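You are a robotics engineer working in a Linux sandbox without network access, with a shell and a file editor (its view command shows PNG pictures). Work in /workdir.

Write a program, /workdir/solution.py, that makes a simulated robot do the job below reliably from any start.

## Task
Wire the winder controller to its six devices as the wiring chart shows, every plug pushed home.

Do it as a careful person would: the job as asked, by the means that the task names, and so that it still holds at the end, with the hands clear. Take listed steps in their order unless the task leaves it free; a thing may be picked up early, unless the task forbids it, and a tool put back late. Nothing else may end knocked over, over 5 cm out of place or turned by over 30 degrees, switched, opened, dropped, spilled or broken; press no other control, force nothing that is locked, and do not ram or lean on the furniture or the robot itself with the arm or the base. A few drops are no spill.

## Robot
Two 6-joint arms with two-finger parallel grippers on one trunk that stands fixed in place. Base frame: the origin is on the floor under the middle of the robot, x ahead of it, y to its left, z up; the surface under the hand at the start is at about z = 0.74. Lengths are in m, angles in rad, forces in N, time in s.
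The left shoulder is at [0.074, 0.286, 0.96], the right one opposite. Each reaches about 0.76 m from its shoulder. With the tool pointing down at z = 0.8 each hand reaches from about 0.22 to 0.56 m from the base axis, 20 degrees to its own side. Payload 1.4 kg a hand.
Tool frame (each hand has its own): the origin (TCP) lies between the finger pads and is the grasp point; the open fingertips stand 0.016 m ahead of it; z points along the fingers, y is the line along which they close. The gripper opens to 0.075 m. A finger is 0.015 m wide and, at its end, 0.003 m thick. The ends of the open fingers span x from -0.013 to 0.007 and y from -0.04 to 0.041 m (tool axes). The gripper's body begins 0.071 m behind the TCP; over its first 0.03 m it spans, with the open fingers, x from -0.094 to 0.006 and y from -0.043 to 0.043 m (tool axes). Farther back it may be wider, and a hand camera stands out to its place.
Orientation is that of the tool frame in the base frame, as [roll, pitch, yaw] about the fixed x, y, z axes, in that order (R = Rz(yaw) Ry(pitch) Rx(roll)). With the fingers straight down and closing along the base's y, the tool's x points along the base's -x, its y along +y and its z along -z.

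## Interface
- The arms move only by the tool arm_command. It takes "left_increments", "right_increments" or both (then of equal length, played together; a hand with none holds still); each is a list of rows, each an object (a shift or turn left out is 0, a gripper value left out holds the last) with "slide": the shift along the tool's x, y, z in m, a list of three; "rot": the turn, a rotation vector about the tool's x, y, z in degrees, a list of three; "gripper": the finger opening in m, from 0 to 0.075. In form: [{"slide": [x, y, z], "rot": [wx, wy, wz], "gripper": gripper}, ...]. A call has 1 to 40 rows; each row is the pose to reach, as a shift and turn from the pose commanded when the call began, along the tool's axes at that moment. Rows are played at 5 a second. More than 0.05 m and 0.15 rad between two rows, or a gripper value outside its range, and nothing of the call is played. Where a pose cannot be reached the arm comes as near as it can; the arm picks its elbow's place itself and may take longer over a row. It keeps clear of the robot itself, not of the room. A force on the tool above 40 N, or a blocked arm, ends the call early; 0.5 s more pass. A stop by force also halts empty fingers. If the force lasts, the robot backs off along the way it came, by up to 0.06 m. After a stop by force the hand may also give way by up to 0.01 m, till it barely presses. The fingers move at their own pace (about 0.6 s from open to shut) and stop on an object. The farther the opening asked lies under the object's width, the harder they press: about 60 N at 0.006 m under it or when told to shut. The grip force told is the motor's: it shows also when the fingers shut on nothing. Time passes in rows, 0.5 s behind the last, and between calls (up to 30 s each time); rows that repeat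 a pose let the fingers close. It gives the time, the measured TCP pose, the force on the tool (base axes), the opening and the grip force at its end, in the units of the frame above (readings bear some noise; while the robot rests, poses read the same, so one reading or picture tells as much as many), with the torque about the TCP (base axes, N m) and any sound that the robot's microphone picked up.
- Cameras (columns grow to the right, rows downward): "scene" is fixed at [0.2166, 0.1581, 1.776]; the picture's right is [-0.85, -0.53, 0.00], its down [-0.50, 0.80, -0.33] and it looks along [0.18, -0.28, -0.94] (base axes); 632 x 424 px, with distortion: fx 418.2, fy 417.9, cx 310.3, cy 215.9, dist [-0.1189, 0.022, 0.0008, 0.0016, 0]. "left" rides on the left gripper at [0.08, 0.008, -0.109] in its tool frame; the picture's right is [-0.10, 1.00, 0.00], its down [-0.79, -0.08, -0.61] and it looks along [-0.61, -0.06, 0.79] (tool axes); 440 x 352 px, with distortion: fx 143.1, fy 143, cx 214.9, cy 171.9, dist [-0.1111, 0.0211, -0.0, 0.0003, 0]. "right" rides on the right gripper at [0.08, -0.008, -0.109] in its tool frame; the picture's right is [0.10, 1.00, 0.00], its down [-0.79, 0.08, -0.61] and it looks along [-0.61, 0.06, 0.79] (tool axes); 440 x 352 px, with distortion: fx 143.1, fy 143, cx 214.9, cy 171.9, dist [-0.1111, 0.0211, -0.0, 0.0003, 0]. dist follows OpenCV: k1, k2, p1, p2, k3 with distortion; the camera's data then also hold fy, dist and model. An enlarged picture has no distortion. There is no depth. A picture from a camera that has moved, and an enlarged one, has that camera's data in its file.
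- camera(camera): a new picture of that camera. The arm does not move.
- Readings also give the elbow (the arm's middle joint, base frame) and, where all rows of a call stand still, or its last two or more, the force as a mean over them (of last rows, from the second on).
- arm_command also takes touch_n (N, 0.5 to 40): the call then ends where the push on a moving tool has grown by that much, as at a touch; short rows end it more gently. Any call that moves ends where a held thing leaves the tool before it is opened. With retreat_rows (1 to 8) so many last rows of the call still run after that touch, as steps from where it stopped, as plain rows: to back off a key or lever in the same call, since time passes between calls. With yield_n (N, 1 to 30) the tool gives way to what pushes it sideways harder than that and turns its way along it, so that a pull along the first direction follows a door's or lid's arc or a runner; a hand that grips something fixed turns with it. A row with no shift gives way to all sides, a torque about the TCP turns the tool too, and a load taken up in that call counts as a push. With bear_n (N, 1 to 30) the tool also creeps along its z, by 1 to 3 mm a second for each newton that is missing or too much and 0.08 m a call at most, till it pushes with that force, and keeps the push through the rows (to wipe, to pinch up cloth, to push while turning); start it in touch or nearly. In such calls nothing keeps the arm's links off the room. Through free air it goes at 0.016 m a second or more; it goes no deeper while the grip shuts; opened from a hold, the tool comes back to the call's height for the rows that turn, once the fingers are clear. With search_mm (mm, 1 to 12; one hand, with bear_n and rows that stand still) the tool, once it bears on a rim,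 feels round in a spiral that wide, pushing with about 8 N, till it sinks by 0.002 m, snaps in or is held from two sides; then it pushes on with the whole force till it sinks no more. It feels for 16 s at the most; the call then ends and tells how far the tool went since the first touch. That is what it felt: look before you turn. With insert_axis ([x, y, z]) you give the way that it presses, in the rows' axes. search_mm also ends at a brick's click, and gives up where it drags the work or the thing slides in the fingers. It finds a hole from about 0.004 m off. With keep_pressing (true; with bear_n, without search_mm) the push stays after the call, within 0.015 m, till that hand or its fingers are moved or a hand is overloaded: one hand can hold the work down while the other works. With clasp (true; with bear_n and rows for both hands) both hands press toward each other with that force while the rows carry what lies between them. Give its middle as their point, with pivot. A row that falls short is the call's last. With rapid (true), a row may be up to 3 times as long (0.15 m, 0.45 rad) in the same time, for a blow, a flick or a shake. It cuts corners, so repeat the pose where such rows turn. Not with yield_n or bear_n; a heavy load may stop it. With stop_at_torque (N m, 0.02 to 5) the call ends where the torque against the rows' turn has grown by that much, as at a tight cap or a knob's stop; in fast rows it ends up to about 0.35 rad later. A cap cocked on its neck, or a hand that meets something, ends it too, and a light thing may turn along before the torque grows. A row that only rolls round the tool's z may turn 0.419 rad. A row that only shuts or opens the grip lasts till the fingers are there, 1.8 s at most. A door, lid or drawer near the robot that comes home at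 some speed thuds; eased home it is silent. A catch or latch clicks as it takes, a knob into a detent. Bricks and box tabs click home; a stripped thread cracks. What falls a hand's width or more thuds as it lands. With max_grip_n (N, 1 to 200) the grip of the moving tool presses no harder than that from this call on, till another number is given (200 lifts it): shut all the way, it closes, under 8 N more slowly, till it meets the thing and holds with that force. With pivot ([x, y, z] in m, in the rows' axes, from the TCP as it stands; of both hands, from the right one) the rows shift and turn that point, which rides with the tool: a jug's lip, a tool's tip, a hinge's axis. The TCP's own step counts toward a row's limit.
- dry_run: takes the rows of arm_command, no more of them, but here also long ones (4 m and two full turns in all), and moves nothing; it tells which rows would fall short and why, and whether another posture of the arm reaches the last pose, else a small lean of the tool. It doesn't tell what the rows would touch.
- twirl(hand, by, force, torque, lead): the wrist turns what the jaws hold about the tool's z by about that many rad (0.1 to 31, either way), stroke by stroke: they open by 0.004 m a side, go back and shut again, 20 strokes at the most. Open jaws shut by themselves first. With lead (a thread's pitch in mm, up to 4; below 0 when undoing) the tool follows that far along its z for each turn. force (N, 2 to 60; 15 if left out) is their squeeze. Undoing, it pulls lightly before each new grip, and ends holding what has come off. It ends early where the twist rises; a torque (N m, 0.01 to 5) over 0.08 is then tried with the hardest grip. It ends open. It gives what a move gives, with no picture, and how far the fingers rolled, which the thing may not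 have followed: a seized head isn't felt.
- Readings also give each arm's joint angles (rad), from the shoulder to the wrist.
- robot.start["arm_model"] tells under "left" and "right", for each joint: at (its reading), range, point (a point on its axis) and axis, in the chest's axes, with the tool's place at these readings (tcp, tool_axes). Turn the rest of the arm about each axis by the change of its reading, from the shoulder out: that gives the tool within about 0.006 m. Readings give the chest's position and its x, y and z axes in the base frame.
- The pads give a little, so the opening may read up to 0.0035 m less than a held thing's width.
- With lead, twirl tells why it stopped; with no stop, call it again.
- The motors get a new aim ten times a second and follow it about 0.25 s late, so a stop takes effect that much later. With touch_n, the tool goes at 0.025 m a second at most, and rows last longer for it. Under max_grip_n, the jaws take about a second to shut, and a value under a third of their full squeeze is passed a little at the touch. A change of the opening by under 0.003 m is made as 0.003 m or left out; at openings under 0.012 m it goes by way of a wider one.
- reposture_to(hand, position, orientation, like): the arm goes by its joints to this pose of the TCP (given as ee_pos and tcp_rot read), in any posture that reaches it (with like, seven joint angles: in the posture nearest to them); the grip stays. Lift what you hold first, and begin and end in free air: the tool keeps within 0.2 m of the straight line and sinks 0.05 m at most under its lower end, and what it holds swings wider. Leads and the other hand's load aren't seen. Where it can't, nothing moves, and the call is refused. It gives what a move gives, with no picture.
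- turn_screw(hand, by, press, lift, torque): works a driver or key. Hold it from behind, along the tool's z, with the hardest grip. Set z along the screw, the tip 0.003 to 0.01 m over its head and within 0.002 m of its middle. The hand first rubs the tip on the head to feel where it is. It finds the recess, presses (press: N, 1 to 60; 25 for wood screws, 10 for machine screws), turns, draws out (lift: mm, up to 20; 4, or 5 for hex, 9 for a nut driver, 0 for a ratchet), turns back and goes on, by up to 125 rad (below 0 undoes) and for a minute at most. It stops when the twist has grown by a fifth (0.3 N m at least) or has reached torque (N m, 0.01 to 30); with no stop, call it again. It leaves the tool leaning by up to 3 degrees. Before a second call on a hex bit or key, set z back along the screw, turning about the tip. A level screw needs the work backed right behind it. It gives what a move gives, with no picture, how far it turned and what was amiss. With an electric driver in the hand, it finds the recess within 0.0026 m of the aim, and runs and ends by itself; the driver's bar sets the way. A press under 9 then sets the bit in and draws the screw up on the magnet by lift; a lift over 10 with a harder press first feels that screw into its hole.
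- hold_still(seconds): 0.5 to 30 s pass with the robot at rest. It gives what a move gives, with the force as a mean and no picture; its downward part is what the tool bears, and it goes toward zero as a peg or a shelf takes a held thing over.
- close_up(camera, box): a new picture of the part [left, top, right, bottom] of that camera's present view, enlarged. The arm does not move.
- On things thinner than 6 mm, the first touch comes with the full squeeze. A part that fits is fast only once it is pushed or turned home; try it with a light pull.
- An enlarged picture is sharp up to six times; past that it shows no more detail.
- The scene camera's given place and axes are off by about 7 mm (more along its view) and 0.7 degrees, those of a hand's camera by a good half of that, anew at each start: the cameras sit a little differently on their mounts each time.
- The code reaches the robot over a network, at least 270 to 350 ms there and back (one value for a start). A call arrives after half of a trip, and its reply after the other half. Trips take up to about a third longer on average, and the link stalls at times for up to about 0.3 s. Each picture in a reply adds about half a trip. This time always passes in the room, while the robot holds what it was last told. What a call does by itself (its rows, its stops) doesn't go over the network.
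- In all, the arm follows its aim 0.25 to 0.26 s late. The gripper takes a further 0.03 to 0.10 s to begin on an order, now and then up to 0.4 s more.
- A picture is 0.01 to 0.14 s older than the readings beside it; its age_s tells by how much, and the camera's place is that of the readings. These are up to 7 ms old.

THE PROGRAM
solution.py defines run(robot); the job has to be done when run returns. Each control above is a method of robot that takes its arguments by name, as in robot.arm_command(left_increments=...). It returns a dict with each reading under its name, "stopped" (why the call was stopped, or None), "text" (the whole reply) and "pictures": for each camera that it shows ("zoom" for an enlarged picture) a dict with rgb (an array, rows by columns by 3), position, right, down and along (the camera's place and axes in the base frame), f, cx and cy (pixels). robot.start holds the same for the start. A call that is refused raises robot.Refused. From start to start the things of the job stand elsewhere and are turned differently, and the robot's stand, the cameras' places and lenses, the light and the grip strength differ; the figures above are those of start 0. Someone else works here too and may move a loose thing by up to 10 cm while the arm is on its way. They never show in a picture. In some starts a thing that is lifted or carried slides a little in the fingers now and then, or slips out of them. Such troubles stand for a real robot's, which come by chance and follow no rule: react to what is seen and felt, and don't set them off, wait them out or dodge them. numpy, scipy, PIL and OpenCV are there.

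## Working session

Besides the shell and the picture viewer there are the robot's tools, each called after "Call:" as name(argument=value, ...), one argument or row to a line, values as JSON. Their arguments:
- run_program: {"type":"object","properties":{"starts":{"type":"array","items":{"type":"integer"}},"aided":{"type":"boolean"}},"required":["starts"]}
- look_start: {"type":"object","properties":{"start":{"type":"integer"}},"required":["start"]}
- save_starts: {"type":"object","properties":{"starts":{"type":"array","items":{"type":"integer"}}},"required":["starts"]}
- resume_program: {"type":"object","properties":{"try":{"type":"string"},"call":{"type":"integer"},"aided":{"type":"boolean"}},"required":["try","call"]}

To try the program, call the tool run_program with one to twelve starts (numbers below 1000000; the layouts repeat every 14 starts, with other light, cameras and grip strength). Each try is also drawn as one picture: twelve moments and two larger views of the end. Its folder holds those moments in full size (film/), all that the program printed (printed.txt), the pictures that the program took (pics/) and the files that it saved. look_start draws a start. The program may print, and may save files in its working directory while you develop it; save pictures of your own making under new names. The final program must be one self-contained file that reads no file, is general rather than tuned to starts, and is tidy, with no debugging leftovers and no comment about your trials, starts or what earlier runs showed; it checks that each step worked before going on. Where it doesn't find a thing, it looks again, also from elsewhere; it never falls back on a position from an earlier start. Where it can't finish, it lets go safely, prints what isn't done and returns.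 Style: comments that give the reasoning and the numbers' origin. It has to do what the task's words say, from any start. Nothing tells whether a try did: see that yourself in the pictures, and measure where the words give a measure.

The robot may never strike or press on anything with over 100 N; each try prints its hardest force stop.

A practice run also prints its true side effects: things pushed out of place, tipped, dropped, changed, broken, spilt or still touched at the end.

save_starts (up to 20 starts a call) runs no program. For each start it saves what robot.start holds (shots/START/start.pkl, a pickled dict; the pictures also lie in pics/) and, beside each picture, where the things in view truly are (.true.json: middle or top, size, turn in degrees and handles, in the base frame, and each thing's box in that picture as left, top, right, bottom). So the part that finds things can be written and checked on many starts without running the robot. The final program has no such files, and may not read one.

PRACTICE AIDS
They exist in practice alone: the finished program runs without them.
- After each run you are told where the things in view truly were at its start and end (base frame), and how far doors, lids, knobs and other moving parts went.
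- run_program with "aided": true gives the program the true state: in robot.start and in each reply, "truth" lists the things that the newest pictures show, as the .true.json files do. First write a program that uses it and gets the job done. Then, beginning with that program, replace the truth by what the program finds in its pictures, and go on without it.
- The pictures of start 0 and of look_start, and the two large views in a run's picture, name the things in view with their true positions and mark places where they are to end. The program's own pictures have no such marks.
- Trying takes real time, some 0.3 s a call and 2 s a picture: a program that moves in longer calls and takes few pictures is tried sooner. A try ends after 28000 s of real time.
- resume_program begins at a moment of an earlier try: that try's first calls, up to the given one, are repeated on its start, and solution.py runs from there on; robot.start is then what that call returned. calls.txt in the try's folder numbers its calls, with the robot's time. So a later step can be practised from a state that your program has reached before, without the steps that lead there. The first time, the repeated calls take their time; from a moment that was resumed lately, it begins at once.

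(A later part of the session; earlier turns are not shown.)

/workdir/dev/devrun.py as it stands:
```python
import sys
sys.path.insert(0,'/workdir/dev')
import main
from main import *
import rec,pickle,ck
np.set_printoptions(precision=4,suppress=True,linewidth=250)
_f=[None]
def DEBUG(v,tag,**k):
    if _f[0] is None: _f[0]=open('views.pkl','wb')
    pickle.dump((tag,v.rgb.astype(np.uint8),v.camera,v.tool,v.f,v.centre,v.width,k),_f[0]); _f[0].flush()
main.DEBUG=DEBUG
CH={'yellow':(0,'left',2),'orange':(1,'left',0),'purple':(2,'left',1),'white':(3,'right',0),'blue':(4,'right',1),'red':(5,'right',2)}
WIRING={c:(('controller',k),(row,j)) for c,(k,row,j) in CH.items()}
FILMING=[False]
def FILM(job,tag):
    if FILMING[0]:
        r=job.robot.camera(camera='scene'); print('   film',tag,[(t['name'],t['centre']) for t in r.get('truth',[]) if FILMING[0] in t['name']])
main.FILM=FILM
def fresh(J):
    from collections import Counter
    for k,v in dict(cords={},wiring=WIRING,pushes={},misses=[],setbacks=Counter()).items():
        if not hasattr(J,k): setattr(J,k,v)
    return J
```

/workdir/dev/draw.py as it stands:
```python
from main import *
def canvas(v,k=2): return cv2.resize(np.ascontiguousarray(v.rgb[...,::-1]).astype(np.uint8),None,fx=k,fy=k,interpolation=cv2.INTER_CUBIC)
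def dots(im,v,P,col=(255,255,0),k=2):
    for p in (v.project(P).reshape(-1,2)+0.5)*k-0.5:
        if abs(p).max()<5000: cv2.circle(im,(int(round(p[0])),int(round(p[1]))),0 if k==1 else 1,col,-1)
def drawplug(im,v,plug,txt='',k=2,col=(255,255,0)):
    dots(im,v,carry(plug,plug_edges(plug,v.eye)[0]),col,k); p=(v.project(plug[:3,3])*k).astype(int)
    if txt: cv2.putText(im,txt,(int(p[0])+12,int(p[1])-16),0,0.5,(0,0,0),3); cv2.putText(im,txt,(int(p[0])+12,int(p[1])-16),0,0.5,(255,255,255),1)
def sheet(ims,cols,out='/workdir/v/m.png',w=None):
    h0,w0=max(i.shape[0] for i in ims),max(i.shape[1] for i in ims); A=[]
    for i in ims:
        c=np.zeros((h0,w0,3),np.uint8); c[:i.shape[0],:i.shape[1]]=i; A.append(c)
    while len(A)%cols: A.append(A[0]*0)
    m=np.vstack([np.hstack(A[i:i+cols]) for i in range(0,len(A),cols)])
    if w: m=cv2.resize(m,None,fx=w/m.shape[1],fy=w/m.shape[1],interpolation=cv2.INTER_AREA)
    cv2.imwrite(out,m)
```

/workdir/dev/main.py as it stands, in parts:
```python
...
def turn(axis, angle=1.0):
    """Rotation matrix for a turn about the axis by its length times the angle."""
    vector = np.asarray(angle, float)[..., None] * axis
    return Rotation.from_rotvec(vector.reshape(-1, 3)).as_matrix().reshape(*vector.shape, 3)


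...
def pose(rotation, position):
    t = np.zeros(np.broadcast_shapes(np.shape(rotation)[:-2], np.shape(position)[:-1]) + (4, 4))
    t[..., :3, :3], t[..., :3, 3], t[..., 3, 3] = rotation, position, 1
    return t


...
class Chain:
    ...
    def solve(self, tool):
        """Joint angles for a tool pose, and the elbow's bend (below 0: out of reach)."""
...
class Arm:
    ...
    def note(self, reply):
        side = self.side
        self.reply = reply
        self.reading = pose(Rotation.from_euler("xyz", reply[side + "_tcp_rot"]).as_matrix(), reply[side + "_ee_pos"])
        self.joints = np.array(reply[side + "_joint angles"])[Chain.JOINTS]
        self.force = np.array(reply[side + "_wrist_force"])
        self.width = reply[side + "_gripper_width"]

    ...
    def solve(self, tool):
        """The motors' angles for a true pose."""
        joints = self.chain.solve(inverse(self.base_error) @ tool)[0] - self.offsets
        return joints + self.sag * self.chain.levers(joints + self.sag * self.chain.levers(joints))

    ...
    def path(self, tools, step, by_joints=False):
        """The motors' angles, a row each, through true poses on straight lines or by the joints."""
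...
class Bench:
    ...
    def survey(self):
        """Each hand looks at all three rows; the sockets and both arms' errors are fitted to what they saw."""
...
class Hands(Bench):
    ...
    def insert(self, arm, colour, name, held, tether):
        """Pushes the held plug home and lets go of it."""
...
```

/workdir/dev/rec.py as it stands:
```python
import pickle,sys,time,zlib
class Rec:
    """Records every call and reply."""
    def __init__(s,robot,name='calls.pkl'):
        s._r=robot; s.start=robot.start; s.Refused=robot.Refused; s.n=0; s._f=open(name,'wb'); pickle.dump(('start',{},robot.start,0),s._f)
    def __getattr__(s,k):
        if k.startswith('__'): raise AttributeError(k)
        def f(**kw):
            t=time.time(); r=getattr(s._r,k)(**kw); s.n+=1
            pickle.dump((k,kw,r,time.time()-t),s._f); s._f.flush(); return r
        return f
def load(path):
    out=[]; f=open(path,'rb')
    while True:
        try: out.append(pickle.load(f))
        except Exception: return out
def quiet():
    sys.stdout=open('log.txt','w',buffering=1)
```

```bash
cd /workdir && cat > dev/calls.py <<'E'
import sys; sys.path.insert(0,'/workdir/dev')
import rec,numpy as np
run=sys.argv[1]; a,b=int(sys.argv[2]),int(sys.argv[3]); off=int(sys.argv[4]) if len(sys.argv)>4 else 0
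L=rec.load(f'/workdir/runs/{run}/calls.pkl')
for n in range(a,b+1):
    k,kw,r,t=L[n-off]
    if k!='arm_command': print(n,k); continue
    s='left' if 'left_increments' in kw else 'right'; rows=kw[s+'_increments']
    extra=[l for l in r['text'].split('\n') if not l.startswith(('time','left_','right_','chest','left joints','right joints'))]
    print(n,s,len(rows),r['time'],r[s+'_ee_pos'],r[s+'_joint angles'],'F',r[s+'_wrist_force'],'w',r[s+'_gripper_width'],' | '.join(extra)[:400])
E
python3 dev/calls.py 020_start5 43 66
```

```text
43 right 9 92.2 [0.2903, -0.3447, 0.8331] [-0.047, -0.005, 0.0, 2.447, 0.675, 2.028, 1.658] F [0.6, -0.9, -2.3] w 0.0279 
44 right 14 95.8 [0.3575, -0.2092, 0.9923] [0.223, 0.311, 0.0, 1.421, 1.412, 1.522, 0.339] F [-3.9, -1.2, -2.5] w 0.075 
45 close_up
46 right 8 98.9 [0.2686, 0.1092, 0.9855] [1.093, 0.623, 0.0, 0.974, 1.278, 1.763, 0.922] F [-4.3, -8.6, -4.6] w 0.075 
47 close_up
48 right 9 102.9 [0.2751, -0.0154, 0.823] [1.014, 0.257, 0.0, 2.251, 0.208, 1.967, 0.895] F [-0.6, -1.6, 1.5] w 0.045 right hand out of reach, approached as far as the arm can: row 9 (row 9: the arm would meet the robot's body; short by 0.029 m and 0.052 rad)
49 close_up
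50 right 8 104.6 [0.277, -0.0176, 0.8214] [1.004, 0.26, 0.0, 2.251, 0.204, 1.957, 0.878] F [-0.6, 1.0, 2.2] w 0.025 right hand out of reach, approached as far as the arm can: row 2 (row 2: the arm would meet the robot's body; short by 0.005 m and 0.0 rad)
51 close_up
52 right 7 107.4 [0.3131, -0.0244, 0.9169] [0.888, 0.168, 0.0, 1.922, 0.644, 1.885, 0.768] F [-0.7, 0.0, -2.8] w 0.0279 
53 right 6 109.3 [0.3284, 0.0768, 1.0266] [0.942, 0.733, 0.0, 0.618, 1.499, 1.733, 0.789] F [-2.7, -5.9, -4.1] w 0.0746 right hand out of reach, approached as far as the arm can: row 5 (row 5: joint 4 at its end (1 is at the shoulder); short by 0.008 m and 0.017 rad)
54 close_up
55 right 8 111.0 [0.3457, 0.0548, 1.0236] [0.881, 0.724, 0.0, 0.642, 1.508, 1.717, 0.74] F [-0.4, -1.3, -2.3] w 0.0746 right hand out of reach, approached as far as the arm can: row 1 (row 1: joint 4 at its end (1 is at the shoulder); short by 0.011 m and 0.017 rad)
56 close_up
57 right 14 113.7 [0.3484, 0.0742, 1.0383] [0.908, 0.747, 0.0, 0.552, 1.492, 1.728, 0.74] F [-3.7, -5.5, -4.1] w 0.0446 right hand out of reach, approached as far as the arm can: row 1 (row 1: joint 4 at its end (1 is at the shoulder); short by 0.02 m and 0.035 rad)
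58 close_up
59 right 37 115.5 [0.3455, 0.0715, 1.0306] [0.908, 0.749, 0.0, 0.576, 1.497, 1.728, 0.749] F [-1.3, -3.3, -3.4] w 0.0246 right hand out of reach, approached as far as the arm can: row 1 (row 1: joint 4 at its end (1 is at the shoulder); short by 0.024 m and 0.105 rad)
60 close_up
61 right 15 116.9 [0.3454, 0.0716, 1.0308] [0.908, 0.749, 0.0, 0.576, 1.497, 1.728, 0.749] F [-1.0, -0.5, -1.8] w 0.0246 right hand out of reach, approached as far as the arm can: row 1 (row 1: joint 4 at its end (1 is at the shoulder); short by 0.032 m and 0.14 rad)
62 right 4 118.6 [0.2311, 0.0644, 0.9483] [1.108, 0.614, 0.0, 1.129, 1.381, 1.731, 0.955] F [2.4, 5.3, 0.8] w 0.0745 
63 close_up
64 right 8 121.6 [0.3379, -0.2299, 0.9949] [0.213, 0.302, 0.0, 1.436, 1.496, 1.599, 0.333] F [-2.5, -0.5, -0.6] w 0.0745 
65 close_up
66 right 13 126.4 [0.3698, -0.2497, 0.7977] [0.267, 0.422, 0.0, 2.08, 0.719, 2.019, 1.778] F [0.5, -1.1, 2.2] w 0.0445 
```

```bash
cd /workdir && for s in 0 5; do python3 dev/calls.py 020_start$s 1 $( [ $s = 0 ] && echo 431 || echo 346 ) | grep -i "out of reach\|limit" | sed 's/hand out of reach, approached as far as the arm can//' | cut -c1-260; done; python3 - <<'E'
import sys; sys.path.insert(0,'/workdir/dev')
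import rec
L=rec.load('/workdir/runs/020_start5/calls.pkl'); r=L[48][2]; print({k:v for k,v in r.items() if k not in('text','pictures') and not k.startswith(('left_','right_'))}); print(r['text'][:600])
L=rec.load('/workdir/runs/020_start0/calls.pkl')
seen=set()
for k,kw,r,t in L[1:]:
    if r.get('stopped') and r['stopped'][18:60] not in seen: seen.add(r['stopped'][18:60]); print(r['stopped'])
E
```

```text
137 right 24 379.9 [0.3015, 0.0142, 0.7618] [0.843, 0.515, 0.0, 2.286, -0.295, 1.326, -0.274] F [-0.1, -0.5, 1.8] w 0.0149 stops so far: 6, the hardest at 40 N | stopped in row 20 (right hand): the force on the tool passed its limit at 40 N (the readings are f
313 right 7 908.1 [0.3162, -0.0963, 0.8035] [0.777, 0.244, 0.0, 2.361, 0.136, 1.963, 0.801] F [3.7, 3.3, -0.6] w 0.0448 right : row 7 (row 7: the arm would meet the robot's body; short by 0.015 m and 0.035 rad) | stops so far: 20, the hardest at 40 N
315 right 6 910.3 [0.3159, -0.0967, 0.7995] [0.778, 0.257, 0.0, 2.367, 0.122, 1.967, 0.805] F [-0.5, -0.9, 1.9] w 0.0248 right : row 1 (row 1: the arm would meet the robot's body; short by 0.004 m and 0.017 rad) | stops so far: 20, the hardest at 40 N
318 right 7 915.2 [0.4422, -0.2483, 1.036] [0.11, 0.522, 0.0, 0.918, 1.527, 1.546, 0.117] F [-6.1, -0.2, -3.9] w 0.0745 right : row 7 (row 7: joint 4 at its end (1 is at the shoulder); short by 0.016 m and 0.017 rad) | stops so far: 20, the hardest at 40 N
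375 left 6 1055.1 [0.3, -0.1153, 0.8126] [1.1, 0.688, 0.0, 1.613, 0.41, 1.881, 0.654] F [0.4, -0.9, 1.8] w 0.0446 left : row 6 (row 6: the arm would meet the robot's body; short by 0.017 m and 0.017 rad) | stops so far: 20, the hardest at 40 N
377 left 7 1057.0 [0.2998, -0.1131, 0.8092] [1.098, 0.688, 0.0, 1.627, 0.396, 1.881, 0.648] F [-1.2, 3.0, 1.2] w 0.0247 left : row 2 (row 2: the arm would meet the robot's body; short by 0.01 m and 0.017 rad) | stops so far: 20, the hardest at 40 N
380 left 4 1061.2 [0.2974, -0.1316, 0.9847] [1.087, 0.92, 0.0, 0.454, 1.499, 1.808, 0.766] F [-2.2, 7.9, -4.3] w 0.0751 left : row 3 (row 3: joint 4 at its end (1 is at the shoulder); short by 0.023 m and 0.052 rad) | stops so far: 20, the hardest at 40 N
48 right 9 102.9 [0.2751, -0.0154, 0.823] [1.014, 0.257, 0.0, 2.251, 0.208, 1.967, 0.895] F [-0.6, -1.6, 1.5] w 0.045 right : row 9 (row 9: the arm would meet the robot's body; short by 0.029 m and 0.052 rad)
50 right 8 104.6 [0.277, -0.0176, 0.8214] [1.004, 0.26, 0.0, 2.251, 0.204, 1.957, 0.878] F [-0.6, 1.0, 2.2] w 0.025 right : row 2 (row 2: the arm would meet the robot's body; short by 0.005 m and 0.0 rad)
53 right 6 109.3 [0.3284, 0.0768, 1.0266] [0.942, 0.733, 0.0, 0.618, 1.499, 1.733, 0.789] F [-2.7, -5.9, -4.1] w 0.0746 right : row 5 (row 5: joint 4 at its end (1 is at the shoulder); short by 0.008 m and 0.017 rad)
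55 right 8 111.0 [0.3457, 0.0548, 1.0236] [0.881, 0.724, 0.0, 0.642, 1.508, 1.717, 0.74] F [-0.4, -1.3, -2.3] w 0.0746 right : row 1 (row 1: joint 4 at its end (1 is at the shoulder); short by 0.011 m and 0.017 rad)
57 right 14 113.7 [0.3484, 0.0742, 1.0383] [0.908, 0.747, 0.0, 0.552, 1.492, 1.728, 0.74] F [-3.7, -5.5, -4.1] w 0.0446 right : row 1 (row 1: joint 4 at its end (1 is at the shoulder); short by 0.02 m and 0.035 rad)
59 right 37 115.5 [0.3455, 0.0715, 1.0306] [0.908, 0.749, 0.0, 0.576, 1.497, 1.728, 0.749] F [-1.3, -3.3, -3.4] w 0.0246 right : row 1 (row 1: joint 4 at its end (1 is at the shoulder); short by 0.024 m and 0.105 rad)
61 right 15 116.9 [0.3454, 0.0716, 1.0308] [0.908, 0.749, 0.0, 0.576, 1.497, 1.728, 0.749] F [-1.0, -0.5, -1.8] w 0.0246 right : row 1 (row 1: joint 4 at its end (1 is at the shoulder); short by 0.032 m and 0.14 rad)
157 right 16 396.5 [0.2502, 0.005, 0.8187] [0.972, 0.243, 0.0, 2.316, 0.023, 1.534, 0.197] F [0.9, -0.5, 2.4] w 0.045 right : row 15 (row 15: the arm would meet the robot's body; short by 0.007 m and 0.035 rad) | stops so far: 4
159 right 9 398.2 [0.2532, 0.0007, 0.8153] [0.962, 0.25, 0.0, 2.318, 0.026, 1.543, 0.204] F [-0.6, -0.9, 1.7] w 0.025 right : row 2 (row 2: the arm would meet the robot's body; short by 0.005 m and 0.017 rad) | stops so far: 4
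162 right 8 403.4 [0.3507, 0.0336, 1.0253] [0.833, 0.686, 0.0, 0.7, 1.511, 1.681, 0.681] F [-7.5, -9.7, -7.4] w 0.075 right : row 7 (row 7: joint 4 at its end (1 is at the shoulder); short by 0.013 m and 0.035 rad) | stops so far: 4
164 right 8 405.2 [0.3658, 0.0201, 1.026] [0.787, 0.689, 0.0, 0.689, 1.513, 1.67, 0.644] F [5.9, 7.5, 4.8] w 0.075 right : row 1 (row 1: joint 4 at its end (1 is at the shoulder); short by 0.012 m and 0.017 rad) | stops so far: 4
166 right 9 407.8 [0.3673, 0.0547, 1.0218] [0.852, 0.77, 0.0, 0.574, 1.491, 1.717, 0.675] F [-4.3, -6.1, -5.0] w 0.045 right : row 2 (row 2: joint 4 at its end (1 is at the shoulder); short by 0.042 m and 0.07 rad) | stops so far: 4
168 right 33 409.9 [0.3674, 0.0548, 1.022] [0.852, 0.77, 0.0, 0.572, 1.492, 1.717, 0.674] F [-3.0, -4.9, -3.2] w 0.025 right : row 1 (row 1: joint 4 at its end (1 is at the shoulder); short by 0.038 m and 0.052 rad) | stops so far: 4
170 right 12 411.4 [0.3694, 0.0579, 1.0251] [0.852, 0.775, 0.0, 0.553, 1.489, 1.717, 0.674] F [-3.4, -4.9, -3.9] w 0.025 right : row 1 (row 1: joint 4 at its end (1 is at the shoulder); short by 0.047 m and 0.052 rad) | stops so far: 4
279 right 9 687.4 [0.2372, 0.0211, 0.8196] [0.986, 0.25, 0.0, 2.332, -0.035, 1.484, 0.351] F [1.8, 1.7, -0.3] w 0.0446 right : row 9 (row 9: the arm would meet the robot's body; short by 0.026 m and 0.087 rad) | stops so far: 7
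281 right 8 689.4 [0.2373, 0.0214, 0.8211] [0.986, 0.243, 0.0, 2.339, -0.045, 1.484, 0.353] F [2.9, 2.7, 1.8] w 0.0246 right : row 1 (row 1: the arm would meet the robot's body; short by 0.013 m and 0.035 rad) | stops so far: 7
284 right 8 694.5 [0.3191, 0.0834, 1.039] [0.948, 0.716, 0.0, 0.599, 1.501, 1.67, 0.756] F [-6.6, -8.3, -6.7] w 0.075 right : row 7 (row 7: joint 4 at its end (1 is at the shoulder); short by 0.006 m and 0.035 rad) | stops so far: 7
286 right 8 696.0 [0.3319, 0.0743, 1.0404] [0.911, 0.719, 0.0, 0.59, 1.503, 1.658, 0.728] F [-4.5, -3.2, -5.4] w 0.075 right : row 1 (row 1: joint 4 at its end (1 is at the shoulder); short by 0.021 m and 0.017 rad) | stops so far: 7
288 right 14 698.5 [0.3316, 0.0894, 1.0508] [0.935, 0.738, 0.0, 0.524, 1.491, 1.672, 0.728] F [-1.8, -3.5, -2.2] w 0.045 right : row 1 (row 1: joint 4 at its end (1 is at the shoulder); short by 0.02 m and 0.035 rad) | stops so far: 7
290 right 40 700.1 [0.3325, 0.0908, 1.0503] [0.935, 0.745, 0.0, 0.513, 1.489, 1.672, 0.73] F [-1.9, -2.9, -2.8] w 0.025 right : row 1 (row 1: joint 4 at its end (1 is at the shoulder); short by 0.03 m and 0.105 rad) | stops so far: 7
292 right 14 701.6 [0.3315, 0.0898, 1.0463] [0.935, 0.749, 0.0, 0.522, 1.494, 1.672, 0.731] F [1.8, 2.1, 1.2] w 0.025 right : row 1 (row 1: joint 4 at its end (1 is at the shoulder); short by 0.037 m and 0.14 rad) | stops so far: 7
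{'stopped': None, 'time': 102.9, 'right hand out of reach, approached as far as the arm can': "row 9 (row 9: the arm would meet the robot's body; short by 0.029 m and 0.052 rad)", "right joints allow a turn about the tool's z of": [1.047, 0.0], 'chest position': [0.0001, -0.0, 0.96], 'chest axes': [[1.0, 0.0, 0.0], [0.0, 1.0, 0.0], [0.0, 0.0, 1.0]]}
time: 102.9
left_ee_pos: [0.2419, 0.4552, 1.0002]
left_tcp_rot: [-3.131, -0.07, -2.623]
left_wrist_force: [-0.5, -0.3, -0.9]
left_torque: [0.0, -0.07, 0.0]
left_gripper_width: 0.075
left_gripper_force: 0.1
left_joint angles: [-0.677, 0.105, 0.0, 1.649, 1.459, 1.571, -0.157]
left_elbow: [0.097, 0.33, 1.2231]
right_ee_pos: [0.2751, -0.0154, 0.823]
right_tcp_rot: [3.02, 0.562, 3.14]
right_wrist_force: [-0.6, -1.6, 1.5]
right_torque: [-0.06, 0.08, 0.04]
right_gripper_width: 0.045
right_gripper_force: 0.2
right_joint angles: [1.014, 0.257, 0.0, 2.251, 0.208, 1.967, 0.895]
right_elbow: [0.1059, -0.2
stopped in row 12 (right hand): the arm was blocked; the commanded pose is now the measured one
stopped in row 20 (right hand): the force on the tool passed its limit at 40 N (the readings are from after the stop); the commanded pose is now the measured one
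```

```bash
cd /workdir && cat > dev/t34.py <<'E'
# exact command tracking against readings
from devrun import *
for run in ('020_start0','020_start5'):
    C=rec.load(f'/workdir/runs/{run}/calls.pkl'); J=ck.load(f'/workdir/runs/{run}/survey.ck',None)
    cmd={}
    for a in J.arms: a.note(C[0][2]); cmd[a.side]=a.reading.copy()
    out=[]
    for n,(k,kw,r,t) in enumerate(C):
        if k!='arm_command': continue
        s='left' if 'left_increments' in kw else 'right'; a=getattr(J,s); rows=kw[s+'_increments']
        P=[cmd[s]@pose(turn(np.radians(x['rot'])),x['slide']) for x in rows]
        Q=a.chain.solve(np.array([cmd[s]]+P))[0]
        going=np.zeros(6)
        for d in np.diff(Q,axis=0): going=np.clip(going+d/0.01,-1,1)
        cmd[s]=P[-1]; a.note(r); bad=bool(r['stopped']) or 'out of reach' in r['text']
        lag=Q[-1]-a.chain.solve(a.reading)[0]
        if n<130 and run=='020_start0': print(n,s,len(rows),'bad' if bad else '','lag mrad',np.round(lag*1000),'going',np.round(going,1),'tcp',np.round((a.reading-cmd[s])[:3,3]*1000,1),'w',a.width)
        if bad: cmd[s]=a.reading.copy()
E
python3 dev/t34.py | cut -c1-200
```

```text
1 left 10  lag mrad [ -3.  10. -10.   4.   3.  -2.] going [-1.  1. -1.  1.  1. -1.] tcp [-0.4 -2.1  0.2] w 0.0751
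2 right 7  lag mrad [-0. 10.  5. -4.  3.  3.] going [ 1.  1.  1. -1.  1.  1.] tcp [0.1 1.  4.4] w 0.0751
5 right 4  lag mrad [ -5.  15. -25.  23.  -8. -10.] going [-1.  1. -1.  1. -1. -1.] tcp [-2.2  0.4  0.1] w 0.0751
8 right 16  lag mrad [ -6.  12. -10.   4.  -7.   3.] going [-1.  1. -1.  1. -1.  1.] tcp [-1.2  0.7  1.9] w 0.0751
11 right 5  lag mrad [-5. -9.  6. -5. -9. -7.] going [-1. -1.  1. -1. -1. -1.] tcp [ 0.9  0.3 -0.7] w 0.0751
13 right 21  lag mrad [  7.  17. -18.  13.  -6.  -7.] going [ 1.  1. -1.  1. -1. -1.] tcp [ 1.3 -3.8  2.4] w 0.0751
15 right 19  lag mrad [ -7.   9. -13.   9.   8.  11.] going [-1.  1. -1.  1.  1.  1.] tcp [ 0.7  2.7 -1. ] w 0.0751
16 left 20  lag mrad [  5.  17. -17.  11. -10.  -4.] going [ 1.  1. -1.  1. -1. -1.] tcp [2.9 3.2 4.4] w 0.0751
19 left 10  lag mrad [  3. -14.   7.  -6.  10.   9.] going [ 1. -1.  1. -1.  1.  1.] tcp [ 0.5 -0.3 -5.1] w 0.0751
22 left 16  lag mrad [ -4.  22. -26.  11.  -4.  10.] going [-1.  1. -1.  1. -1.  1.] tcp [-3.7  0.3  1.6] w 0.0751
25 left 7  lag mrad [  6. -10.   4.  -3.  11.  -6.] going [ 1. -1.  1. -1.  1. -1.] tcp [ 0.1  0.2 -3.2] w 0.0751
27 left 9  lag mrad [  3.  -1.  18. -26. -11. -16.] going [ 1.  1. -1. -1. -1. -1.] tcp [1.  3.5 3.8] w 0.0751
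29 left 7  lag mrad [  4. -11.  40. -18.  -6.   3.] going [ 1.  1. -1.  1. -1.  1.] tcp [ 3.5 -1.   5. ] w 0.0751
31 left 6  lag mrad [ -1. -22.  11.  10.  -4.  -3.] going [-1. -1.  1.  1. -1. -1.] tcp [ 4.5 -3.  -5.4] w 0.0751
33 left 10  lag mrad [ -6.   9. -12.   8.   9. -10.] going [-1.  1. -1.  1.  1. -1.] tcp [ 1.4 -3.4 -0.7] w 0.0751
34 right 18  lag mrad [  2.  17. -15.  -0. -12.  -8.] going [ 1.  1. -1. -1. -1. -1.] tcp [ 0.4 -3.7  3. ] w 0.045
36 right 6  lag mrad [ 3. 14.  1. -1. -7.  3.] going [ 0.6  1.   1.  -1.  -0.8  1. ] tcp [4.1 1.  6. ] w 0.025
37 right 5  lag mrad [ 3. 19. -6. -4. -4. -3.] going [ 0.   1.  -0.9 -1.   0.1 -1. ] tcp [ 2.1 -0.8  6.3] w 0.0149
38 right 40  lag mrad [-3. 11.  3. -5. -5.  6.] going [-1.  1.  1. -1. -1.  1.] tcp [0.8 0.3 3.6] w 0.0149
39 right 7  lag mrad [ -4.  -8.   9. -13.  -7. -10.] going [-1. -1.  1. -1. -1. -1.] tcp [ 0.1  0.1 -0.3] w 0.0149
41 right 28  lag mrad [-41. -10.  -4. -38. 140.  -4.] going [-1.  -0.9  0.5 -1.   1.  -1. ] tcp [ -1.1  35.5 -12.6] w 0.0149
42 right 2  lag mrad [  7.  13. -16.   9.  19.   2.] going [ 1.  1. -1.  1. -1.  1.] tcp [-2.4  1.6 -0.3] w 0.0149
44 right 36  lag mrad [-33.   4.  -3. -28. 118.  -7.] going [-1.   0.7  0.5 -1.   1.  -1. ] tcp [ 2.3 28.8 -7.3] w 0.0149
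45 right 12  lag mrad [-58.  -2. -24. -61. 344.   5.] going [ 0.7  1.  -1.   0.8  1.   1. ] tcp [  2.6  70.7 -34.9] w 0.0149
46 right 9  lag mrad [  3. -11.  -9.   7.   5.   8.] going [ 1. -1. -1.  1.  1.  1.] tcp [-3.9  0.4 -5. ] w 0.0281
47 right 14  lag mrad [  4.  16. -18.  12.  -5.  -5.] going [ 1.  1. -1.  1. -1. -1.] tcp [-1.2 -2.3  0.8] w 0.0747
49 right 8  lag mrad [ 6. 12. -6.  6. 10. 15.] going [ 1.  1. -1.  1.  1.  1.] tcp [ 1.  -1.3  3.9] w 0.0747
51 right 10  lag mrad [ -7. -15.   6.   1. -12. -11.] going [-1. -1.  1. -1. -1. -1.] tcp [-0.9  0.8 -4. ] w 0.0446
53 right 5  lag mrad [-3.  9.  6. -4. -4. -9.] going [ 0.1  1.   1.  -1.  -0.4 -0.5] tcp [1.6 3.2 4.1] w 0.0247
54 right 5  lag mrad [ -1.  20.   7. -18.   3.  -6.] going [ 0.3  1.   0.3 -1.   1.  -0.3] tcp [1.3 3.2 7.1] w 0.0149
55 right 20  lag mrad [ -8.   9.  -7.   5.  -8. -11.] going [-1.  1. -1.  1. -1. -1.] tcp [-0.4  2.6  2.3] w 0.0149
57 right 28  lag mrad [ -12.    8.  -57. -130.   10.   -8.] going [-1.   1.  -1.  -1.   0.4 -1. ] tcp [-47.4   3.6 -29.6] w 0.0149
58 right 2  lag mrad [  4. -15.   0.  -8.   2.   9.] going [ 1. -1.  1.  1. -1.  1.] tcp [-3.9 -2.5 -7.3] w 0.0149
60 right 36  lag mrad [  -8.    5.  -52. -144.   13.   -4.] going [-1.  1. -1. -1. -0. -1.] tcp [-49.   2. -31.] w 0.0149
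61 right 2  lag mrad [  4. -10.  -1. -12.   8.  10.] going [ 1.  -1.   1.   1.   0.4  1. ] tcp [-4.8 -1.6 -6.3] w 0.0149
63 right 28  lag mrad [ -12.    2.  -46. -171.   13.   -5.] going [-1.   1.  -1.  -1.   0.5 -1. ] tcp [-53.7   3.2 -33.7] w 0.0149
64 right 2  lag mrad [  2. -16.   6. -15.   7.   7.] going [ 1.  -1.   1.   1.  -0.2  1. ] tcp [-3.4 -0.4 -6.8] w 0.0149
66 right 40  lag mrad [  -4.    6.  -52. -150.   14.   -1.] going [-0.4  1.  -1.  -1.   1.  -0. ] tcp [-50.1  -0.5 -31.4] w 0.0149
67 right 12 bad lag mrad [  -6.  -29.  -94. -381.   51.   -8.] going [ 1.   0.8 -1.  -0.1  1.  -1. ] tcp [-108.7    1.1 -103. ] w 0.0149
68 right 12  lag mrad [ 7. 32.  0. 56. -1. -8.] going [ 1.  1. -1.  1.  1. -1.] tcp [18.6 -1.  19. ] w 0.0149
69 right 24  lag mrad [  3. -29.  -9.  32. -15.   7.] going [-0.  -1.  -1.   1.  -0.7 -0.6] tcp [ 2.7 -2.9 -9.9] w 0.0281
70 right 11  lag mrad [ -1.  27. -43.  38. -12.   7.] going [ 1.  1. -1.  1.  1.  1.] tcp [ 2.  -0.7  1.4] w 0.0749
72 right 8  lag mrad [-11.  33. -47.  43. -12. -19.] going [-1.  1. -1.  1. -1. -1.] tcp [-0.7  2.7 -0.4] w 0.0749
74 right 11  lag mrad [  5.  -6.   3.  23. -23.   4.] going [ 1.  1.  1. -1. -1. -1.] tcp [8.1 0.6 0. ] w 0.0448
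76 right 5  lag mrad [  1.  -3.  12.   6. -21.   5.] going [-0.6  1.   1.  -1.  -0.7 -0.1] tcp [7.2 2.4 1.9] w 0.0248
77 right 5  lag mrad [  1.  -0.  11.   8. -24.   9.] going [ 0.5  1.   0.4 -1.  -0.2  0.3] tcp [8.2 2.2 2.6] w 0.0149
78 right 20  lag mrad [ -5.  10. -12.  33.  -7.  -6.] going [-1.  1. -1.  1. -1. -1.] tcp [4.1 1.6 4.1] w 0.0149
80 right 28  lag mrad [ -10.    1.  -36. -136.    9.   -5.] going [-1.   1.  -1.  -1.   0.5 -1. ] tcp [-42.7   2.8 -27. ] w 0.0149
81 right 3  lag mrad [  6. -21.  16.  -2.  -0.   8.] going [ 1.  -1.   1.  -1.  -0.7  1. ] tcp [ 2.4 -2.7 -5. ] w 0.0149
83 right 36  lag mrad [ -11.    5.  -51. -123.    1.   -9.] going [-1.  1. -1. -1. -0. -1.] tcp [-44.5   1.7 -28.6] w 0.0149
84 right 2  lag mrad [  7. -15.  13. -12.  -4.   7.] going [ 1. -1.  1.  1. -1.  1.] tcp [ 0.4 -4.  -4.1] w 0.0149
86 right 28  lag mrad [ -11.    0.  -34. -151.    5.   -5.] going [-1.   1.  -1.  -1.   0.5 -1. ] tcp [-45.    2.  -28.4] w 0.0149
87 right 12 bad lag mrad [  -6.  -28.  -95. -357.   50.  -10.] going [ 1.   0.8 -1.  -0.1  1.  -1. ] tcp [-104.3    1.8  -99.7] w 0.0149
88 right 12  lag mrad [ 8. 32. -2. 60.  5. -7.] going [ 1.  1. -1.  1.  1. -1.] tcp [18.6 -0.4 19. ] w 0.0149
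89 right 1  lag mrad [  3. -26.   5.  60.   1.   3.] going [ 0.2 -1.   1.  -1.   1.   1. ] tcp [11.  -0.3 -3.7] w 0.0149
91 right 40  lag mrad [  -2.   10.  -47. -125.   16.   -1.] going [-0.3  1.  -1.  -1.   1.   0. ] tcp [-43.2  -0.2 -22.5] w 0.0149
92 right 12  lag mrad [  -3.  -17. -104. -330.   49.  -15.] going [ 1.   0.9 -1.  -0.1  1.  -1. ] tcp [-103.6    1.1  -88.6] w 0.0148
93 right 12 bad lag mrad [  -7.  -35. -116. -435.   62.   -9.] going [ 1.   0.9 -1.   0.2  1.  -1. ] tcp [-126.5    3.4 -121.1] w 0.0148
94 right 12  lag mrad [ 7. 32.  5. 51.  3. -5.] going [ 1.  1. -1.  1.  1. -1.] tcp [19.4 -0.6 19.4] w 0.0148
95 right 24  lag mrad [  6. -29. -15.  43. -22.  14.] going [ 0.  -1.  -1.   1.  -0.7 -0.5] tcp [  5.1  -4.4 -11. ] w 0.0277
96 right 11  lag mrad [  0.  42. -73.  53. -12.   7.] going [ 1.  1. -1.  1.  1.  1.] tcp [ 1.  -2.4  0.1] w 0.0751
98 right 8  lag mrad [ -5.  44. -51.  37. -12.  -9.] going [-1.  1. -1.  1. -1. -1.] tcp [-3.1  0.2  2.4] w 0.0751
100 right 14  lag mrad [  1.   7.   1.   8. -27.   1.] going [ 1.  1. -1. -1. -1. -1.] tcp [ 6.2 -0.1  3.8] w 0.045
102 right 6  lag mrad [  2.   4.  12. -18. -16.   4.] going [-0.7  1.   1.  -1.  -0.9 -0.7] tcp [ 3.7 -1.9  4.1] w 0.0248
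103 right 5  lag mrad [ 9. 12. 13.  0. -9. 18.] going [ 1.   1.   0.7 -1.   1.   0.7] tcp [10.4  1.3 10.9] w 0.0151
104 right 40  lag mrad [ -5.  19. -19.  30. -13.   9.] going [-1.  1. -1.  1. -1.  1.] tcp [2.2 0.2 4.5] w 0.0149
105 right 7  lag mrad [-2. -9.  6. 15. -3. -3.] going [-1.  -1.   1.  -1.  -0.9 -1. ] tcp [ 4.5  0.1 -2.2] w 0.0149
107 right 28  lag mrad [-58. -14.  10. -21. 143.  -7.] going [-1.  -1.   0.8 -1.   1.  -1. ] tcp [  7.9  48.9 -13.4] w 0.0149
108 right 3  lag mrad [ 6. -7.  4. 13. -1.  0.] going [ 1.   0.5 -0.1  1.  -1.   1. ] tcp [ 2.7 -3.1 -2.1] w 0.0149
110 right 36  lag mrad [-54.  -4.   7. -14. 127.  -7.] going [-1.   0.   0.8 -1.   1.  -1. ] tcp [ 9.3 44.2 -8.7] w 0.0149
111 right 12  lag mrad [-104.   11.  -26.   -8.  347.    3.] going [-0.1  1.  -1.   0.9  1.   1. ] tcp [ 21.5  97.9 -31.3] w 0.0149
112 right 9  lag mrad [  6.  -1. -30.  39.   5.  10.] going [ 1.  -1.  -1.   1.   0.1  1. ] tcp [-1.3 -1.8 -8.1] w 0.0281
113 right 14  lag mrad [  4.  38. -51.  45. -10.  -8.] going [ 1.  1. -1.  1. -1. -1.] tcp [-0.7 -2.8  0.3] w 0.0749
115 right 8  lag mrad [ -3.  27. -42.  40. -18.   4.] going [ 1.  1. -1.  1.  1.  1.] tcp [2.3 0.6 1.6] w 0.0749
117 right 10  lag mrad [ -1. -25.  10.  10. -24.   6.] going [-1. -1.  1. -1. -1. -1.] tcp [ 4.7 -0.4 -6.2] w 0.0448
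119 right 5  lag mrad [11. -2.  4. 21. -8. 21.] going [ 1.  1.  1. -1.  1.  1.] tcp [9.4 0.9 2.2] w 0.0248
120 right 5  lag mrad [ 11.   1. -10.  18. -16.  16.] going [ 0.   1.  -1.  -1.  -1.  -0.6] tcp [ 6.2 -4.1 -0.4] w 0.0149
121 right 20  lag mrad [ -1.  14. -12.  30.  -9.  -8.] going [-1.  1. -1.  1. -1. -1.] tcp [ 4.5 -0.1  5.6] w 0.0149
123 right 28  lag mrad [  -9.   10.  -46. -125.    6.   -7.] going [-1.   1.  -1.  -1.   0.5 -1. ] tcp [-42.6   1.6 -24.8] w 0.0149
124 right 2  lag mrad [  6. -16.   0.  15. -10.   5.] going [ 1. -1.  1.  1. -1.  1.] tcp [ 1.3 -4.7 -5.5] w 0.0149
126 right 36  lag mrad [  -8.    6.  -47. -129.    3.   -5.] going [-1.   1.  -1.  -1.  -0.1 -1. ] tcp [-44.1   0.6 -27.6] w 0.0149
127 right 2  lag mrad [  3. -18.  -0.  24.  -9.   6.] going [ 1. -1.  1.  1. -1.  1.] tcp [ 2.6 -2.9 -5.6] w 0.0149
129 right 28  lag mrad [ -10.    3.  -46. -130.    6.   -6.] going [-1.   1.  -1.  -1.   0.4 -1. ] tcp [-44.4   2.1 -28.8] w 0.0149
```

```bash
cd /workdir && python3 - <<'E'
import sys; sys.path.insert(0,'dev')
import rec
for s in (0,5):
    V=rec.load(f'runs/020_start{s}/views.pkl'); print(' '.join(f'{i}{v[0][:3]}' for i,v in enumerate(V)))
E
python3 dev/showv.py runs/020_start0/views.pkl 3 near 2:11 2000
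```

```text
0sur 1sur 2sur 3sur 4sur 5sur 6sur 7sur 8sur 9cha 10top 11top 12hov 13nea 14nea 15top 16top 17hov 18nea 19nea 20nea 21nea 22top 23top 24hov 25nea 26nea 27nea 28nea 29top 30top 31hov 32nea 33nea 34top 35top 36hov 37nea 38nea 39nea 40nea 41top 42top 43hov 44nea 45nea 46nea 47nea 48top 49top 50hov 51nea 52top 53top 54hov 55nea 56nea 57nea 58nea 59top 60top 61hov 62nea 63nea 64top 65top 66hov 67nea 68nea 69nea 70nea 71top 72top 73hov 74nea 75top 76top 77hov 78nea 79nea 80nea 81top 82top 83hov 84nea 85top 86top 87hov 88bad 89top 90top 91hov 92bad 93top 94top 95hov 96nea 97top 98top 99hov 100nea 101top 102top 103cor 104top 105top 106cor 107top 108top 109hov 110bad 111top 112top 113cor 114bad 115top 116top 117cor 118top 119top 120hov 121nea 122top 123top 124hov 125bad 126ins 127ins 128ins 129ins
0sur 1sur 2sur 3sur 4sur 5sur 6sur 7sur 8sur 9cha 10top 11top 12hov 13nea 14top 15top 16hov 17bad 18top 19top 20hov 21bad 22top 23top 24hov 25nea 26nea 27nea 28top 29top 30hov 31nea 32top 33top 34hov 35nea 36nea 37nea 38top 39top 40hov 41nea 42nea 43nea 44top 45top 46hov 47nea 48top 49top 50hov 51bad 52top 53top 54hov 55bad 56top 57top 58hov 59nea 60nea 61nea 62top 63top 64hov 65nea 66top 67top 68cor 69top 70top 71cor 72top 73top 74hov 75nea 76top 77top 78hov 79nea 80top 81top 82hov 83nea 84top 85top 86hov 87bad 88top 89top 90hov 91bad 92top 93top 94hov 95bad 96top 97top 98cor 99bad 100top 101top 102cor 103top 104top 105cor 106top 107top 108hov 109nea 110ins 111ins 112ins 113ins
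```

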